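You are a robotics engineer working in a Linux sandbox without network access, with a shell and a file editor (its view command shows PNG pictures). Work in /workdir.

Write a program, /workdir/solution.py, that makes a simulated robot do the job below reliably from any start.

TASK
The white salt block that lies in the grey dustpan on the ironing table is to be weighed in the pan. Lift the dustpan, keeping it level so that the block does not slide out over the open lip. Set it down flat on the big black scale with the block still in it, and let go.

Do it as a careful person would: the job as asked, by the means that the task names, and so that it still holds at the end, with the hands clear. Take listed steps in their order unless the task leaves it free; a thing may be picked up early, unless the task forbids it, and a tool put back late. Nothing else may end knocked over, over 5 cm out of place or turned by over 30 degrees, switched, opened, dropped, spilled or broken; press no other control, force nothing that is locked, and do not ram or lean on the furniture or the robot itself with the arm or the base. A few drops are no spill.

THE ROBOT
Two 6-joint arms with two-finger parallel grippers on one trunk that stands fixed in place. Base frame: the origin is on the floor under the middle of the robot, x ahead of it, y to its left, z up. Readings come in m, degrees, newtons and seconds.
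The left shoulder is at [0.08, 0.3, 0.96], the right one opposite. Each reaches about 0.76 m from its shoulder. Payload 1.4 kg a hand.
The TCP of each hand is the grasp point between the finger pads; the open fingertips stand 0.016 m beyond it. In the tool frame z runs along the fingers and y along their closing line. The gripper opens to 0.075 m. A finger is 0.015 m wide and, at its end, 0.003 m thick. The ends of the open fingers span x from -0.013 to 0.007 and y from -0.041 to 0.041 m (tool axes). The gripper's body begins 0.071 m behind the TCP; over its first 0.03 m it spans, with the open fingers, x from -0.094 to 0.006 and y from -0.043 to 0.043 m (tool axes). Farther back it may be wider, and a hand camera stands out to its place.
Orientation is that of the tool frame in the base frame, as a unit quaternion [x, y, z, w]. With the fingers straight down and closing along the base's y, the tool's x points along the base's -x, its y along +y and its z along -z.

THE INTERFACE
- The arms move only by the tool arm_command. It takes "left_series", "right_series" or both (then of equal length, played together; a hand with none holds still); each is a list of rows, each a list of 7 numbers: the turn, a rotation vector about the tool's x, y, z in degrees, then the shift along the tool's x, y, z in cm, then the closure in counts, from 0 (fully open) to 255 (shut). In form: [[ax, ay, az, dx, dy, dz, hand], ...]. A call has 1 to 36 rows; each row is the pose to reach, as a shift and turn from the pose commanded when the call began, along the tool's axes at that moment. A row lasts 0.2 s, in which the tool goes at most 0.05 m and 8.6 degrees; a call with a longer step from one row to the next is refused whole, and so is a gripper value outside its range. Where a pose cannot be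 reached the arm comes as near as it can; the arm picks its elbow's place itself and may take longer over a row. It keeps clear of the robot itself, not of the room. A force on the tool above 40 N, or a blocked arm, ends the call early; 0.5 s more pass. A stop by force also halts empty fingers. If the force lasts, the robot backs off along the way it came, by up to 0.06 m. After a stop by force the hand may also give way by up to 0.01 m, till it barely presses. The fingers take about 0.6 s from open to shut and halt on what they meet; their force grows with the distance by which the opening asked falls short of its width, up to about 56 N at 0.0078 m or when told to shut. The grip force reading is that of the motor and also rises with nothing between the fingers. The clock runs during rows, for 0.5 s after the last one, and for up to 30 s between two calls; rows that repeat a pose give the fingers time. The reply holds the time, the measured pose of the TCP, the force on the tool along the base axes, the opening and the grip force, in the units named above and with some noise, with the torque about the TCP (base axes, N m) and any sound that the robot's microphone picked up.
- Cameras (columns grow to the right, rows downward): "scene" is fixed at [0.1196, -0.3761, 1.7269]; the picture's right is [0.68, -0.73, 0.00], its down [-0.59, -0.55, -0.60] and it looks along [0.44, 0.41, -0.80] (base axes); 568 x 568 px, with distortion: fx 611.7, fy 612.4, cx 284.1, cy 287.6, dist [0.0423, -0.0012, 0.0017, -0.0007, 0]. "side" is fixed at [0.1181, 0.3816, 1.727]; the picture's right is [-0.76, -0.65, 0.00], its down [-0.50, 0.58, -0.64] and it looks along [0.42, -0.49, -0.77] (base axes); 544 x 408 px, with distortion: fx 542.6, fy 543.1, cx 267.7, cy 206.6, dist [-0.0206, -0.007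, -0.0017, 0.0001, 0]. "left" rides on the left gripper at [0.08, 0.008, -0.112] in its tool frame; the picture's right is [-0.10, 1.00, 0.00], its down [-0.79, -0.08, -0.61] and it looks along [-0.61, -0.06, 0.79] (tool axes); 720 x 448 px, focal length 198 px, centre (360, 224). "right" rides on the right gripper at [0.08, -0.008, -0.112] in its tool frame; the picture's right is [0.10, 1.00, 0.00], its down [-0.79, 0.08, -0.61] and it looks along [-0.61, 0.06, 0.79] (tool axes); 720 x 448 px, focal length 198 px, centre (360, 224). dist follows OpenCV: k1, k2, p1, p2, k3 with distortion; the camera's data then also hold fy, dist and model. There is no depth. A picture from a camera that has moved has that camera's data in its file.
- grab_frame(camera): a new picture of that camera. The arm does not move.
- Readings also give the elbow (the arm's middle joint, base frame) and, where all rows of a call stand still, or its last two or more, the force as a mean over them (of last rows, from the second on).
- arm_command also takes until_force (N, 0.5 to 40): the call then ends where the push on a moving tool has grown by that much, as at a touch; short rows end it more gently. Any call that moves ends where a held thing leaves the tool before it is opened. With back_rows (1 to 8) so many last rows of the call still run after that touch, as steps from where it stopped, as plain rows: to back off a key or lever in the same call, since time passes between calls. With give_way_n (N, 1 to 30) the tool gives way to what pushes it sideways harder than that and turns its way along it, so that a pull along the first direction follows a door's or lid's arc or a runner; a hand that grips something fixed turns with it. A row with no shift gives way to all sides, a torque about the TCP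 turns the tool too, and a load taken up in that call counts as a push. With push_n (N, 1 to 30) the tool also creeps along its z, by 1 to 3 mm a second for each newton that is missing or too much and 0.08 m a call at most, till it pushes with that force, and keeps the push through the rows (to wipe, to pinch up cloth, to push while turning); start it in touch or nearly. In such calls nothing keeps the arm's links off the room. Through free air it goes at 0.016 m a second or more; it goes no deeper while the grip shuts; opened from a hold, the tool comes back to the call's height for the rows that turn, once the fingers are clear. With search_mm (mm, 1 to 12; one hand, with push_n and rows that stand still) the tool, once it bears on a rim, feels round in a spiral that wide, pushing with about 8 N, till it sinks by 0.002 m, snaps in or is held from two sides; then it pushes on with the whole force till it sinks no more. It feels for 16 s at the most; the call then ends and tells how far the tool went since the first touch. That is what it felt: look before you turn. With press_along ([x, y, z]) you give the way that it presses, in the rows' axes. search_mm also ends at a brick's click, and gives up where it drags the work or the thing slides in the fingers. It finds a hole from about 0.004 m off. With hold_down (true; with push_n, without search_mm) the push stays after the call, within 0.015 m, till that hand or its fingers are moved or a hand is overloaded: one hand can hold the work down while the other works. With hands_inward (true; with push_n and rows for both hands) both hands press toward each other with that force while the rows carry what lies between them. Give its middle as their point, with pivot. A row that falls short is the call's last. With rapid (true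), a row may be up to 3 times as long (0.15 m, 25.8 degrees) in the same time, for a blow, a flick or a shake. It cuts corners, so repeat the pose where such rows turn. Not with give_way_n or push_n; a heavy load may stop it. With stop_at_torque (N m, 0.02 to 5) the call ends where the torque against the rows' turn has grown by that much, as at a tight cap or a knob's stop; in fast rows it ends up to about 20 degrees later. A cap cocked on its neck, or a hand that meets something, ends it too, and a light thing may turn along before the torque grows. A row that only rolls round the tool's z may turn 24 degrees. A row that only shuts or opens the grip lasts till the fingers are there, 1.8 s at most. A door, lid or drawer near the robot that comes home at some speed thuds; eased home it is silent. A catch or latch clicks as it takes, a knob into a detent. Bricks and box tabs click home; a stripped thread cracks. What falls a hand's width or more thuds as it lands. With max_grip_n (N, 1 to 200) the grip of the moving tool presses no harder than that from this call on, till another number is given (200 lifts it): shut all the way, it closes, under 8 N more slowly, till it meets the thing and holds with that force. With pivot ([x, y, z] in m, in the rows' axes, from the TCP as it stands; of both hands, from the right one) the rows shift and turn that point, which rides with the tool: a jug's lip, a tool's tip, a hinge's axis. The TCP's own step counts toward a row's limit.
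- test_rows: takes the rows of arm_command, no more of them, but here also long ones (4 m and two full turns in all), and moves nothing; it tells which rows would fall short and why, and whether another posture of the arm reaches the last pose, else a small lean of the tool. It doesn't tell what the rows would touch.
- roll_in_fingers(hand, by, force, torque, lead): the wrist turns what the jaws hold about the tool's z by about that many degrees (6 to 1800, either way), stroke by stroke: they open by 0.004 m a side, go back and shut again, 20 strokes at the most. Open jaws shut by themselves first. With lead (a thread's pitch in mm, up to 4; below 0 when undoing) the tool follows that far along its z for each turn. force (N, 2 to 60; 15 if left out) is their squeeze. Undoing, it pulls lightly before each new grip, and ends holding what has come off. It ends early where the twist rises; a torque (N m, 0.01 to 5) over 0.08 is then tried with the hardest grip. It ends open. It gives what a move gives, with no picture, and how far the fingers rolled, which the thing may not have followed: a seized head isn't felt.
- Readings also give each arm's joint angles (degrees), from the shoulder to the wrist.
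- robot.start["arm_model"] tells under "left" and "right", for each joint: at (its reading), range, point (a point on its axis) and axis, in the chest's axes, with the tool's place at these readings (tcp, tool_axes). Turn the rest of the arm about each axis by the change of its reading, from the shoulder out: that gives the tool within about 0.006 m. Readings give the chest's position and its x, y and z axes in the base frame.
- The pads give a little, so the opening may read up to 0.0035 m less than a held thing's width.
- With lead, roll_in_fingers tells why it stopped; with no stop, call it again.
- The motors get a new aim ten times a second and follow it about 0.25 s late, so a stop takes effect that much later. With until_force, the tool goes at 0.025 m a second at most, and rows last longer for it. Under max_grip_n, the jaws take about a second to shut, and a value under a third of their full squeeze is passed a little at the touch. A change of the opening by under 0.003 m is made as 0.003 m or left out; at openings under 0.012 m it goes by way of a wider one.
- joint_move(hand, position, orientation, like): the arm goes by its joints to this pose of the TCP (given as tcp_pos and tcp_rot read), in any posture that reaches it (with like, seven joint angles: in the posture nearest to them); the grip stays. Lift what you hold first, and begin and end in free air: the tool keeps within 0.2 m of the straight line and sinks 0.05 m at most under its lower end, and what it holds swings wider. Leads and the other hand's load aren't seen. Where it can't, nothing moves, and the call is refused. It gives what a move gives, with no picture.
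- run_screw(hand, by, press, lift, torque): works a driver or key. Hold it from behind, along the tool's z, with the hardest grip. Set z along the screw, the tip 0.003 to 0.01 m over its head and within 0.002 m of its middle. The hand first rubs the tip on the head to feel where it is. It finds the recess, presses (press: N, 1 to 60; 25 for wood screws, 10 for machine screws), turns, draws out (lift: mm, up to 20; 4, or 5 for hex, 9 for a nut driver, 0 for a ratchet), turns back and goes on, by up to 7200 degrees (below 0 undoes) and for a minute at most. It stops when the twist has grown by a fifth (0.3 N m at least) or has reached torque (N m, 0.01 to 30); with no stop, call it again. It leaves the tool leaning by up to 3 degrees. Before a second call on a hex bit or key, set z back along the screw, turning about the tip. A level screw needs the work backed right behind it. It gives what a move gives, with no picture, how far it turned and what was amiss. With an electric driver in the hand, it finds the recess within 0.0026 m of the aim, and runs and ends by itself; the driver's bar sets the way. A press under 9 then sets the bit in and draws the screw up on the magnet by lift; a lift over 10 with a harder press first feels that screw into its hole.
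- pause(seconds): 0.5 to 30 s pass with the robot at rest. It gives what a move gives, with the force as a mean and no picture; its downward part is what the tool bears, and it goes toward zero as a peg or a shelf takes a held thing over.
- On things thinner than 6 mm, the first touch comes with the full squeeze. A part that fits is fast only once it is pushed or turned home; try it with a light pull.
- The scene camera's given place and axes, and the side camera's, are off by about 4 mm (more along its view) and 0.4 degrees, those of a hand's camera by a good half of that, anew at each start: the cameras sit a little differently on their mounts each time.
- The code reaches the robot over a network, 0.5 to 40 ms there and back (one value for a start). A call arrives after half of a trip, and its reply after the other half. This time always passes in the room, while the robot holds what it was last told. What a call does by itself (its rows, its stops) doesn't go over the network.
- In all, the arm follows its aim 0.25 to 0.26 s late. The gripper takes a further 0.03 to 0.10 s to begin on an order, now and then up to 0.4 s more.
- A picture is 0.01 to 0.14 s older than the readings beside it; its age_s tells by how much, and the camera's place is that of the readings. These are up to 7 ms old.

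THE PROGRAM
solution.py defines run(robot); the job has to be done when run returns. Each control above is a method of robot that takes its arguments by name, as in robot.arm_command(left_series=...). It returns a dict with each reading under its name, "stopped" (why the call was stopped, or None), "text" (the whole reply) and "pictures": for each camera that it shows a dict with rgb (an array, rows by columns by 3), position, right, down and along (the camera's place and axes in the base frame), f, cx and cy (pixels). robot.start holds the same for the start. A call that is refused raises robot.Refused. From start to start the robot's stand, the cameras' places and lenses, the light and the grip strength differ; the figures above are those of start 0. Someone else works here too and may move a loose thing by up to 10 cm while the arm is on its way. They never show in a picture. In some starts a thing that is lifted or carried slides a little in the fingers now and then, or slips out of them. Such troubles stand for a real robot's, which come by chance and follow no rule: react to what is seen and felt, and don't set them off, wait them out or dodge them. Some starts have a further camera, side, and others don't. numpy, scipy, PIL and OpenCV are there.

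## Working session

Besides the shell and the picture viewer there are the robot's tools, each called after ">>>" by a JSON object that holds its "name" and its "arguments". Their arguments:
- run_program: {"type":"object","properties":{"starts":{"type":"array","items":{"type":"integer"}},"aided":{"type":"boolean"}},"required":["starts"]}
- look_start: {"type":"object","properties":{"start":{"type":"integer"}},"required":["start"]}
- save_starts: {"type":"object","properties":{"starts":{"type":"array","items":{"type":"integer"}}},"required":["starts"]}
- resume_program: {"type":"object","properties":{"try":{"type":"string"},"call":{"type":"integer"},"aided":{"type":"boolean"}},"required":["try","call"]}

Start 0 reads:
time_s: 0.0
left_tcp_pos: [0.3074, 0.3023, 0.8847]
left_tcp_rot: [0.001, 1.0, 0.003, 0.004]
left_wrist_force: [0.8, 0.3, -0.5]
left_torque: [-0.01, 0.0, 0.03]
left_width: 0.075
left_grip_force: 0.0
left_joint angles: [-0.2, 7.8, 0.0, 118.3, 53.3, 90.3, -0.3]
left_elbow: [0.1161, 0.3001, 1.2219]
right_tcp_pos: [0.3053, -0.3006, 0.8844]
right_tcp_rot: [-0.005, 1.0, -0.004, 0.0]
right_wrist_force: [-0.4, -0.1, 0.0]
right_torque: [-0.02, -0.01, 0.01]
right_width: 0.075
right_grip_force: 0.0
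right_joint angles: [0.3, 7.9, 0.0, 118.4, 53.6, 90.5, -0.2]
right_elbow: [0.1161, -0.2998, 1.221]
chest position: [0.0001, -0.0001, 0.9602]
chest axes: [[1.0, 0.0, 0.0], [0.0, 1.0, 0.0], [0.0, 0.0, 1.0]]
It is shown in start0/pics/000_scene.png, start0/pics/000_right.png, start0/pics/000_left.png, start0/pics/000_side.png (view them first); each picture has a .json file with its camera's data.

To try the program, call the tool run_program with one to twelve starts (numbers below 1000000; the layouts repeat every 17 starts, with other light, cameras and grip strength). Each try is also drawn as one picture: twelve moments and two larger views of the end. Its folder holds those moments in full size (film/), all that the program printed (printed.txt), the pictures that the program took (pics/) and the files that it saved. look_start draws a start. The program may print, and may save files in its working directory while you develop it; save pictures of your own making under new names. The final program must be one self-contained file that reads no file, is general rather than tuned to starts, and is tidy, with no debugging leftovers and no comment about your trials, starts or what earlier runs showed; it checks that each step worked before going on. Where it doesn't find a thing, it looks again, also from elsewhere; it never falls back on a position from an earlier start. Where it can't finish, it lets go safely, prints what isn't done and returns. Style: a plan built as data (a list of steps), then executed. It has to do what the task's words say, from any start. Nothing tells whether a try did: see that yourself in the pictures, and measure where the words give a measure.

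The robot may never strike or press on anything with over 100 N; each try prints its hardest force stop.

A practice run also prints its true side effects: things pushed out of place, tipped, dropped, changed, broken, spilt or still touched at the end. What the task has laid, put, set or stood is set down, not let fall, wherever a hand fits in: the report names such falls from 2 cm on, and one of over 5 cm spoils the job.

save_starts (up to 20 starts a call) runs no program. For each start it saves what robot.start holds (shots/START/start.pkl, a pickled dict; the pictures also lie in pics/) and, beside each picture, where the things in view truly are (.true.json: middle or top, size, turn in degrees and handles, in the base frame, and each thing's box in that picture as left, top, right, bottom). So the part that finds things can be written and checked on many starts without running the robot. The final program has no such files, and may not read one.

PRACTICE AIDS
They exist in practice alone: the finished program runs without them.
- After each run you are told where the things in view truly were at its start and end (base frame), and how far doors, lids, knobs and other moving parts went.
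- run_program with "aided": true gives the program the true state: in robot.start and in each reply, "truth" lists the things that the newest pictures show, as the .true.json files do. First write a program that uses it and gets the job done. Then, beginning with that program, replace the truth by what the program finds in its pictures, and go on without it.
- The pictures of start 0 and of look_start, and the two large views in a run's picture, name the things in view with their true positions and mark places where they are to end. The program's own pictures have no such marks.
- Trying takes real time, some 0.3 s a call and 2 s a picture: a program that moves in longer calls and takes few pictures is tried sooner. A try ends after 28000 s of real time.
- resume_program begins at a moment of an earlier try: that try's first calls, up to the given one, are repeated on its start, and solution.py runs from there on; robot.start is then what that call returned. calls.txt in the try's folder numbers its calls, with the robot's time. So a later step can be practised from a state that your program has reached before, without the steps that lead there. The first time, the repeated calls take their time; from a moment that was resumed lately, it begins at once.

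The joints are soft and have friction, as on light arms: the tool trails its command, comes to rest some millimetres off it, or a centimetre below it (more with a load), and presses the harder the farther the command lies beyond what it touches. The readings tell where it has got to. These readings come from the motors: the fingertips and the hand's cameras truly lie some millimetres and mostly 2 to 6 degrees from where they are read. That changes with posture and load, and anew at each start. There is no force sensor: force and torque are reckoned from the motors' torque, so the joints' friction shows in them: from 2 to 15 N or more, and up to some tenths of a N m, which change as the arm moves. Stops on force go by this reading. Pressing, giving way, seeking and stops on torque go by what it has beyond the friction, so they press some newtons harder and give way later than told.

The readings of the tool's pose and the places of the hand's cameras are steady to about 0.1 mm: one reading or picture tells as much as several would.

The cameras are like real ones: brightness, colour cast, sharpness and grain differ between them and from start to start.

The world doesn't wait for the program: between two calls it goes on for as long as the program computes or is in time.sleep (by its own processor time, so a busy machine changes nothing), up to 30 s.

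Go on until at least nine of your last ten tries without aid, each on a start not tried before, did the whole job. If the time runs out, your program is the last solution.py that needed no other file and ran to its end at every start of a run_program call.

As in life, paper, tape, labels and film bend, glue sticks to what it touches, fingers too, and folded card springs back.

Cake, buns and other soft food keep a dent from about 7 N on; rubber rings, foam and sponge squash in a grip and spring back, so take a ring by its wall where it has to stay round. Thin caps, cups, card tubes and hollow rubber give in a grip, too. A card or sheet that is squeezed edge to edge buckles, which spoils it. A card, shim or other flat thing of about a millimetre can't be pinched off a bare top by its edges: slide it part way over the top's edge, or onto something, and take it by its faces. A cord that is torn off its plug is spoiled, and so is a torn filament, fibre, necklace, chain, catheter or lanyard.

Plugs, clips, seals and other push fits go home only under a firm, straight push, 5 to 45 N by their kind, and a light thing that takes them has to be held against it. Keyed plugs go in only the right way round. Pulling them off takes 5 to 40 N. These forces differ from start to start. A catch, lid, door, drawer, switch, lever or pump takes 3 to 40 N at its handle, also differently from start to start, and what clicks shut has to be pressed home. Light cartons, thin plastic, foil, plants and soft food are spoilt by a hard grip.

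```bash
cd /workdir; ls -laR . | head -50; cat start0/pics/*.json; nproc; python3 -c "import cv2, scipy, numpy; print(cv2.__version__, scipy.__version__, numpy.__version__)"; pip list 2>/dev/null
```

```text
.:
total 16
drwxr-xr-x  4 agent agent 4096 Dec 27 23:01 .
drwxr-xr-x 22 root  root  4096 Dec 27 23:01 ..
drwxr-xr-x  2 agent agent 4096 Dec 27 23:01 pics
drwxr-xr-x  3 agent agent 4096 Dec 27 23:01 start0

./pics:
total 8
drwxr-xr-x 2 agent agent 4096 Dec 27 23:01 .
drwxr-xr-x 4 agent agent 4096 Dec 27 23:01 ..

./start0:
total 12
drwxr-xr-x 3 agent agent 4096 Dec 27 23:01 .
drwxr-xr-x 4 agent agent 4096 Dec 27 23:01 ..
drwxr-xr-x 2 agent agent 4096 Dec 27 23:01 pics

./start0/pics:
total 1712
drwxr-xr-x 2 agent agent   4096 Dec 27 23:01 .
drwxr-xr-x 3 agent agent   4096 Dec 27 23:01 ..
-rw-r--r-- 1 agent agent    196 Jan  1  1970 000_left.json
-rw-r--r-- 1 agent agent 405039 Jan  1  1970 000_left.png
-rw-r--r-- 1 agent agent    200 Jan  1  1970 000_right.json
-rw-r--r-- 1 agent agent 475087 Jan  1  1970 000_right.png
-rw-r--r-- 1 agent agent    278 Jan  1  1970 000_scene.json
-rw-r--r-- 1 agent agent 498659 Jan  1  1970 000_scene.png
-rw-r--r-- 1 agent agent    275 Jan  1  1970 000_side.json
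-rw-r--r-- 1 agent agent 347076 Jan  1  1970 000_side.png
{"position": [0.2275, 0.31, 0.9956], "right": [0.0997, 0.995, 0.0062], "down": [0.7815, -0.0822, 0.6184], "along": [0.6159, -0.0568, -0.7858], "f": 197.8, "cx": 360.0, "cy": 224.0, "age_s": 0.038}{"position": [0.2256, -0.3083, 0.9965], "right": [-0.1046, 0.9944, -0.0077], "down": [0.7867, 0.0875, 0.6112], "along": [0.6085, 0.0579, -0.7915], "f": 197.8, "cx": 360.0, "cy": 224.0, "age_s": 0.027}{"position": [0.1196, -0.3761, 1.7269], "right": [0.6796, -0.7336, 0.0], "down": [-0.5887, -0.5454, -0.5966], "along": [0.4377, 0.4055, -0.8025], "f": 611.7, "cx": 284.1, "cy": 287.6, "fy": 612.4, "dist": [0.0423, -0.0012, 0.0017, -0.0007, 0], "model": "radial", "age_s": 0.033}{"position": [0.1181, 0.3816, 1.727], "right": [-0.7629, -0.6465, 0.0], "down": [-0.4955, 0.5847, -0.6424], "along": [0.4153, -0.49, -0.7664], "f": 542.6, "cx": 267.7, "cy": 206.6, "fy": 543.1, "dist": [-0.0206, -0.007, -0.0017, 0.0001, 0], "model": "radial", "age_s": 0.018}2
4.12.0 1.16.1 2.3.5
```

View /workdir/start0/pics/000_scene.png

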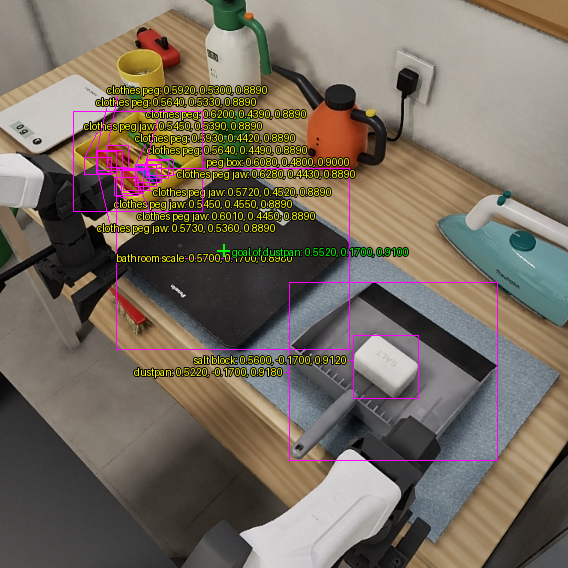

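View /workdir/start0/pics/000_right.png

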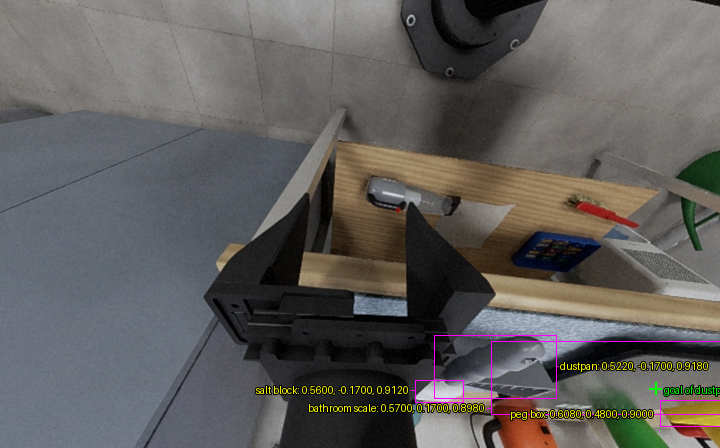

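View /workdir/start0/pics/000_left.png

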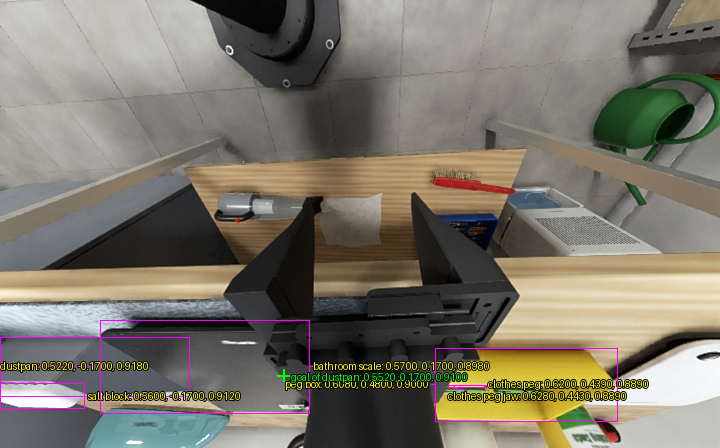

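View /workdir/start0/pics/000_side.png

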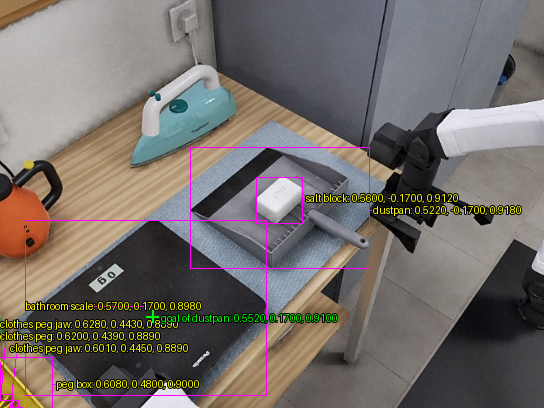

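>>> {"name": "save_starts", "arguments": {"starts": [0,1,2,3,4,5,6,7,8,9,10,11,12,13,14,15,16]}}

```text
shots/0: start.pkl, pics/000_scene.true.json, pics/000_right.true.json, pics/000_left.true.json, pics/000_side.true.json
shots/1: start.pkl, pics/000_scene.true.json, pics/000_right.true.json, pics/000_left.true.json, pics/000_side.true.json
shots/2: start.pkl, pics/000_scene.true.json, pics/000_right.true.json, pics/000_left.true.json, pics/000_side.true.json
shots/3: start.pkl, pics/000_scene.true.json, pics/000_right.true.json, pics/000_left.true.json, pics/000_side.true.json
shots/4: start.pkl, pics/000_scene.true.json, pics/000_right.true.json, pics/000_left.true.json, pics/000_side.true.json
shots/5: start.pkl, pics/000_scene.true.json, pics/000_right.true.json, pics/000_left.true.json, pics/000_side.true.json
shots/6: start.pkl, pics/000_scene.true.json, pics/000_right.true.json, pics/000_left.true.json, pics/000_side.true.json
shots/7: start.pkl, pics/000_scene.true.json, pics/000_right.true.json, pics/000_left.true.json, pics/000_side.true.json
shots/8: start.pkl, pics/000_scene.true.json, pics/000_right.true.json, pics/000_left.true.json, pics/000_side.true.json
shots/9: start.pkl, pics/000_scene.true.json, pics/000_right.true.json, pics/000_left.true.json, pics/000_side.true.json
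shots/10: start.pkl, pics/000_scene.true.json, pics/000_right.true.json, pics/000_left.true.json, pics/000_side.true.json
shots/11: start.pkl, pics/000_scene.true.json, pics/000_right.true.json, pics/000_left.true.json, pics/000_side.true.json
shots/12: start.pkl, pics/000_scene.true.json, pics/000_right.true.json, pics/000_left.true.json, pics/000_side.true.json
shots/13: start.pkl, pics/000_scene.true.json, pics/000_right.true.json, pics/000_left.true.json, pics/000_side.true.json
shots/14: start.pkl, pics/000_scene.true.json, pics/000_right.true.json, pics/000_left.true.json, pics/000_side.true.json
shots/15: start.pkl, pics/000_scene.true.json, pics/000_right.true.json, pics/000_left.true.json, pics/000_side.true.json
shots/16: start.pkl, pics/000_scene.true.json, pics/000_right.true.json, pics/000_left.true.json, pics/000_side.true.json
```

```bash
cd /workdir; ls shots/0 shots/0/pics; cat shots/0/pics/000_scene.true.json | head -c 2500; echo; python3 -c "
import pickle
s=pickle.load(open('shots/0/start.pkl','rb'))
for k,v in s.items():
    if k=='pictures':
        for c,p in v.items(): print(c,{a:(b if a!='rgb' else b.shape) for a,b in p.items()})
    else: print(k,v)
"
```

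```text
shots/0:
pics
start.pkl

shots/0/pics:
000_left.json
000_left.png
000_left.true.json
000_right.json
000_right.png
000_right.true.json
000_scene.json
000_scene.png
000_scene.true.json
000_side.json
000_side.png
000_side.true.json
{"time_s": 0.0, "things": [{"name": "dustpan", "centre": [0.522, -0.17, 0.918], "size": [0.343, 0.245, 0.064], "yaw": 0.0, "tilt": 0, "foot_top_z": [0.886, 0.95], "handles": [[0.403, -0.17, 0.935]], "box": [289, 282, 497, 460]}, {"name": "bathroom scale pan", "top": [0.552, 0.17, 0.91], "size": [0.276, 0.22], "yaw": 90.0}, {"name": "clothes peg jaw", "centre": [0.545, 0.455, 0.889], "handles": [[0.548, 0.422, 0.889]], "moves": "turns", "axis": [0.0, 0.0, -1.0], "pivot": [0.54, 0.448, 0.889], "now": -0.0, "shut_open": [0.0, 17.0], "box": [114, 177, 138, 195]}, {"name": "salt block", "centre": [0.56, -0.17, 0.912], "size": [0.085, 0.055, 0.045], "yaw": 90.0, "tilt": 0, "foot_top_z": [0.889, 0.935], "box": [353, 335, 418, 398]}, {"name": "bathroom scale", "centre": [0.57, 0.17, 0.898], "size": [0.3, 0.3, 0.024], "yaw": 90.0, "tilt": 0, "foot_top_z": [0.886, 0.91], "box": [116, 168, 349, 349]}, {"name": "clothes peg", "centre": [0.564, 0.449, 0.889], "size": [0.072, 0.008, 0.01], "yaw": -92.0, "tilt": 0, "foot_top_z": [0.884, 0.894], "box": [121, 170, 143, 193]}, {"name": "clothes peg jaw", "centre": [0.572, 0.452, 0.889], "handles": [[0.574, 0.419, 0.889]], "moves": "turns", "axis": [0.0, 0.0, -1.0], "pivot": [0.568, 0.446, 0.889], "now": -0.0, "shut_open": [0.0, 17.0], "box": [123, 169, 149, 190]}, {"name": "clothes peg", "centre": [0.593, 0.442, 0.889], "size": [0.072, 0.008, 0.01], "yaw": -91.0, "tilt": 0, "foot_top_z": [0.884, 0.894], "box": [135, 165, 156, 186]}, {"name": "clothes peg jaw", "centre": [0.601, 0.445, 0.889], "handles": [[0.603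, 0.412, 0.889]], "moves": "turns", "axis": [0.0, 0.0, -1.0], "pivot": [0.597, 0.439, 0.889], "now": -0.0, "shut_open": [0.0, 17.0], "box": [137, 164, 161, 182]}, {"name": "clothes peg jaw", "centre": [0.545, 0.539, 0.889], "handles": [[0.549, 0.505, 0.889]], "moves": "turns", "axis": [0.0, 0.0, -1.0], "pivot": [0.541, 0.532, 0.889], "now": -0.0, "shut_open": [0.0, 17.0], "box": [84, 157, 111, 174]}, {"name": "clothes peg", "centre": [0.62, 0.439, 0.889], "size": [0.072, 0.008, 0.01], "yaw": -87.0, "tilt": 0, "foot_top_z": [0.884, 0.894], "box": [146, 160, 168, 178]}, {"name": "clothes peg", "centre": [0.564, 0.533, 0.889], "size": [0.072, 0.008, 0.01], "yaw": -93.0, "tilt": 0, "foot_top_z": [0.884, 0.894], "box": [96, 151, 116, 173]}, {"name": "peg box", "centre": [0.608, 0.48, 0.9], "size": [0.2, 0.17, 0.04], "yaw": -90.0, "tilt": 0, "foot_top_z": [0.88, 0.92], "box": [73, 111, 202, 211]}, {"name": "clothes peg jaw"
stopped None
text time_s: 0.0
left_tcp_pos: [0.3074, 0.3023, 0.8847]
left_tcp_rot: [0.001, 1.0, 0.003, 0.004]
left_wrist_force: [0.8, 0.3, -0.5]
left_torque: [-0.01, 0.0, 0.03]
left_width: 0.075
left_grip_force: 0.0
left_joint angles: [-0.2, 7.8, 0.0, 118.3, 53.3, 90.3, -0.3]
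left_elbow: [0.1161, 0.3001, 1.2219]
right_tcp_pos: [0.3053, -0.3006, 0.8844]
right_tcp_rot: [-0.005, 1.0, -0.004, 0.0]
right_wrist_force: [-0.4, -0.1, 0.0]
right_torque: [-0.02, -0.01, 0.01]
right_width: 0.075
right_grip_force: 0.0
right_joint angles: [0.3, 7.9, 0.0, 118.4, 53.6, 90.5, -0.2]
right_elbow: [0.1161, -0.2998, 1.221]
chest position: [0.0001, -0.0001, 0.9602]
chest axes: [[1.0, 0.0, 0.0], [0.0, 1.0, 0.0], [0.0, 0.0, 1.0]]
time_s 0.0
left_tcp_pos [0.3074, 0.3023, 0.8847]
left_tcp_rot [0.001, 1.0, 0.003, 0.004]
left_wrist_force [0.8, 0.3, -0.5]
left_torque [-0.01, 0.0, 0.03]
left_width 0.075
left_grip_force 0.0
left_joint angles [-0.2, 7.8, 0.0, 118.3, 53.3, 90.3, -0.3]
left_elbow [0.1161, 0.3001, 1.2219]
right_tcp_pos [0.3053, -0.3006, 0.8844]
right_tcp_rot [-0.005, 1.0, -0.004, 0.0]
right_wrist_force [-0.4, -0.1, 0.0]
right_torque [-0.02, -0.01, 0.01]
right_width 0.075
right_grip_force 0.0
right_joint angles [0.3, 7.9, 0.0, 118.4, 53.6, 90.5, -0.2]
right_elbow [0.1161, -0.2998, 1.221]
chest position [0.0001, -0.0001, 0.9602]
chest axes [[1.0, 0.0, 0.0], [0.0, 1.0, 0.0], [0.0, 0.0, 1.0]]
scene {'position': array([ 0.1196, -0.3761,  1.7269]), 'right': array([ 0.6796, -0.7336,  0.    ]), 'down': array([-0.5887, -0.5454, -0.5966]), 'along': array([ 0.4377,  0.4055, -0.8025]), 'f': 611.7, 'cx': 284.1, 'cy': 287.6, 'fy': 612.4, 'dist': array([ 0.0423, -0.0012,  0.0017, -0.0007,  0.    ]), 'model': 'radial', 'age_s': 0.033, 'rgb': (568, 568, 3)}
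right {'position': array([ 0.2256, -0.3083,  0.9965]), 'right': array([-0.1046,  0.9944, -0.0077]), 'down': array([0.7867, 0.0875, 0.6112]), 'along': array([ 0.6085,  0.0579, -0.7915]), 'f': 197.8, 'cx': 360.0, 'cy': 224.0, 'age_s': 0.027, 'rgb': (448, 720, 3)}
left {'position': array([0.2275, 0.31  , 0.9956]), 'right': array([0.0997, 0.995 , 0.0062]), 'down': array([ 0.7815, -0.0822,  0.6184]), 'along': array([ 0.6159, -0.0568, -0.7858]), 'f': 197.8, 'cx': 360.0, 'cy': 224.0, 'age_s': 0.038, 'rgb': (448, 720, 3)}
side {'position': array([0.1181, 0.3816, 1.727 ]), 'right': array([-0.7629, -0.6465,  0.    ]), 'down': array([-0.4955,  0.5847, -0.6424]), 'along': array([ 0.4153, -0.49  , -0.7664]), 'f': 542.6, 'cx': 267.7, 'cy': 206.6, 'fy': 543.1, 'dist': array([-0.0206, -0.007 , -0.0017,  0.0001,  0.    ]), 'model': 'radial', 'age_s': 0.018, 'rgb': (408, 544, 3)}
arm_model {'left': {'at': [-0.25, 7.84, 0.0, 118.3, 53.32, 90.31, -0.31], 'range': [[-148.0, 173.0], [-88.0, 118.0], [0.0, 0.0], [2.0, 175.0], [-88.0, 88.0], [2.0, 178.0], [-118.0, 118.0]], 'point': [[0.06, 0.3, -0.0409], [0.08, 0.3001, 0.0], [0.08, 0.3001, 0.0], [0.116, 0.3002, 0.2615], [0.3492, 0.3012, 0.1655], [0.3894, 0.3014, 0.0919], [0.3503, 0.3014, 0.0562]], 'axis': [[0.0, 0.0, -1.0], [-0.0043, 1.0, 0.0], [0.0, 0.0, 0.0], [-0.0043, 1.0, 0.0], [-0.0043, 1.0, 0.0], [0.9999, 0.0043, 0.0095], [-0.0095, -0.0055, 0.9999]], 'slides': [False, False, False, False, False, False, False], 'tcp': [0.3075, 0.3022, -0.0752], 'tool_axes': [[-1.0, 0.001, -0.0095], [0.001, 1.0, 0.0055], [0.0095, 0.0055, -0.9999]]}, 'right': {'at': [0.25, 7.91, 0.0, 118.42, 53.64, 90.45, -0.24], 'range': [[-148.0, 173.0], [-88.0, 118.0], [0.0, 0.0], [2.0, 175.0], [-88.0, 88.0], [2.0, 178.0], [-118.0, 118.0]], 'point': [[0.06, -0.3, -0.0409],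 [0.08, -0.2999, 0.0], [0.08, -0.2999, 0.0], [0.1163, -0.2997, 0.2615], [0.3492, -0.2987, 0.1647], [0.3888, -0.2986, 0.0907], [0.3493, -0.299, 0.0554]], 'axis': [[0.0, 0.0, 1.0], [-0.0044, 1.0, 0.0], [0.0, 0.0, 0.0], [-0.0044, 1.0, 0.0], [-0.0044, 1.0, 0.0], [-1.0, -0.0044, -0.0007], [0.0007, -0.0079, -1.0]], 'slides': [False, False, False, False, False, False, False], 'tcp': [0.3054, -0.3004, -0.0756], 'tool_axes': [[-1.0, -0.0085, -0.0007], [-0.0085, 0.9999, -0.0079], [0.0007, -0.0079, -1.0]]}}
```

```bash
cd /workdir; mkdir -p dev; cat > dev/mont.py <<'E'
import pickle, numpy as np, cv2, json
ims=[]
for i in range(17):
    s=pickle.load(open(f'shots/{i}/start.pkl','rb'))
    im=s['pictures']['scene']['rgb'][...,::-1].copy()
    print(i,list(s['pictures']),im.shape,s['pictures']['scene']['position'], s['left_tcp_pos'], s['right_tcp_pos'], s.get('chest position'))
    im=cv2.resize(im,(568,568)); cv2.putText(im,str(i),(5,25),0,1,(0,0,255),2)
    ims.append(im)
ims.append(ims[0]*0)
for k in range(3):
    cv2.imwrite(f'dev/m{k}.png',np.vstack([np.hstack(ims[6*k:6*k+3]),np.hstack(ims[6*k+3:6*k+6])]))
E
python3 dev/mont.py
```

```text
0 ['scene', 'right', 'left', 'side'] (568, 568, 3) [ 0.1196 -0.3761  1.7269] [0.3074, 0.3023, 0.8847] [0.3053, -0.3006, 0.8844] [0.0001, -0.0001, 0.9602]
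1 ['scene', 'right', 'left', 'side'] (568, 568, 3) [0.2105 0.6249 1.5558] [0.3069, 0.3028, 0.8851] [0.3053, -0.3017, 0.8843] [-0.0001, 0.0002, 0.9601]
2 ['scene', 'right', 'left', 'side'] (568, 568, 3) [0.4108 0.7263 1.4709] [0.3061, 0.3001, 0.8852] [0.3069, -0.3013, 0.8845] [0.0001, -0.0, 0.9601]
3 ['scene', 'right', 'left', 'side'] (568, 568, 3) [ 0.1829 -0.482   1.6894] [0.3064, 0.2997, 0.8849] [0.3058, -0.2996, 0.8844] [-0.0, 0.0002, 0.9599]
4 ['scene', 'right', 'left', 'side'] (568, 568, 3) [0.5255 0.7008 1.4962] [0.3045, 0.3005, 0.8849] [0.3064, -0.3022, 0.8846] [0.0001, 0.0001, 0.9601]
5 ['scene', 'right', 'left', 'side'] (568, 568, 3) [ 0.891  -0.2005  1.7347] [0.3063, 0.3008, 0.8855] [0.3081, -0.2996, 0.885] [-0.0, 0.0003, 0.96]
6 ['scene', 'right', 'left', 'side'] (568, 568, 3) [ 0.1653 -0.4484  1.7057] [0.3055, 0.3005, 0.8845] [0.307, -0.3007, 0.8844] [-0.0001, 0.0001, 0.96]
7 ['scene', 'right', 'left', 'side'] (568, 568, 3) [0.9128 0.2228 1.7242] [0.3066, 0.298, 0.8847] [0.3057, -0.3025, 0.8841] [0.0001, -0.0001, 0.9599]
8 ['scene', 'right', 'left', 'side'] (568, 568, 3) [0.5977 0.5064 1.708 ] [0.305, 0.3022, 0.8846] [0.3067, -0.3, 0.8844] [0.0, 0.0, 0.9601]
9 ['scene', 'right', 'left', 'side'] (568, 568, 3) [0.7796 0.6236 1.5755] [0.3049, 0.3024, 0.8843] [0.3062, -0.3002, 0.8841] [0.0, 0.0001, 0.9601]
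10 ['scene', 'right', 'left', 'side'] (568, 568, 3) [ 0.2908 -0.7246  1.5037] [0.3066, 0.2978, 0.8914] [0.3135, -0.3043, 0.8892] [0.0, 0.0001, 0.9602]
11 ['scene', 'right', 'left', 'side'] (568, 568, 3) [0.1192 0.3746 1.731 ] [0.3071, 0.2993, 0.8844] [0.3064, -0.3026, 0.8846] [0.0001, 0.0001, 0.9601]
12 ['scene', 'right', 'left', 'side'] (568, 568, 3) [ 0.0347 -0.8979  1.761 ] [0.3067, 0.3023, 0.8847] [0.3062, -0.3004, 0.8843] [-0.0, 0.0, 0.9599]
13 ['scene', 'right', 'left', 'side'] (568, 568, 3) [0.5803 0.4828 1.7294] [0.3052, 0.3026, 0.8865] [0.3065, -0.2997, 0.8846] [-0.0001, -0.0002, 0.9599]
14 ['scene', 'right', 'left', 'side'] (568, 568, 3) [0.87   0.5082 1.5702] [0.3085, 0.2998, 0.8853] [0.3069, -0.2999, 0.8841] [0.0001, 0.0001, 0.9601]
15 ['scene', 'right', 'left', 'side'] (568, 568, 3) [0.6291 0.5947 1.6191] [0.3076, 0.3003, 0.8849] [0.3059, -0.3024, 0.8847] [0.0, -0.0001, 0.9601]
16 ['scene', 'right', 'left', 'side'] (568, 568, 3) [0.8299 0.6238 1.4635] [0.3069, 0.2979, 0.8847] [0.3049, -0.2993, 0.8843] [-0.0001, -0.0, 0.9599]
```

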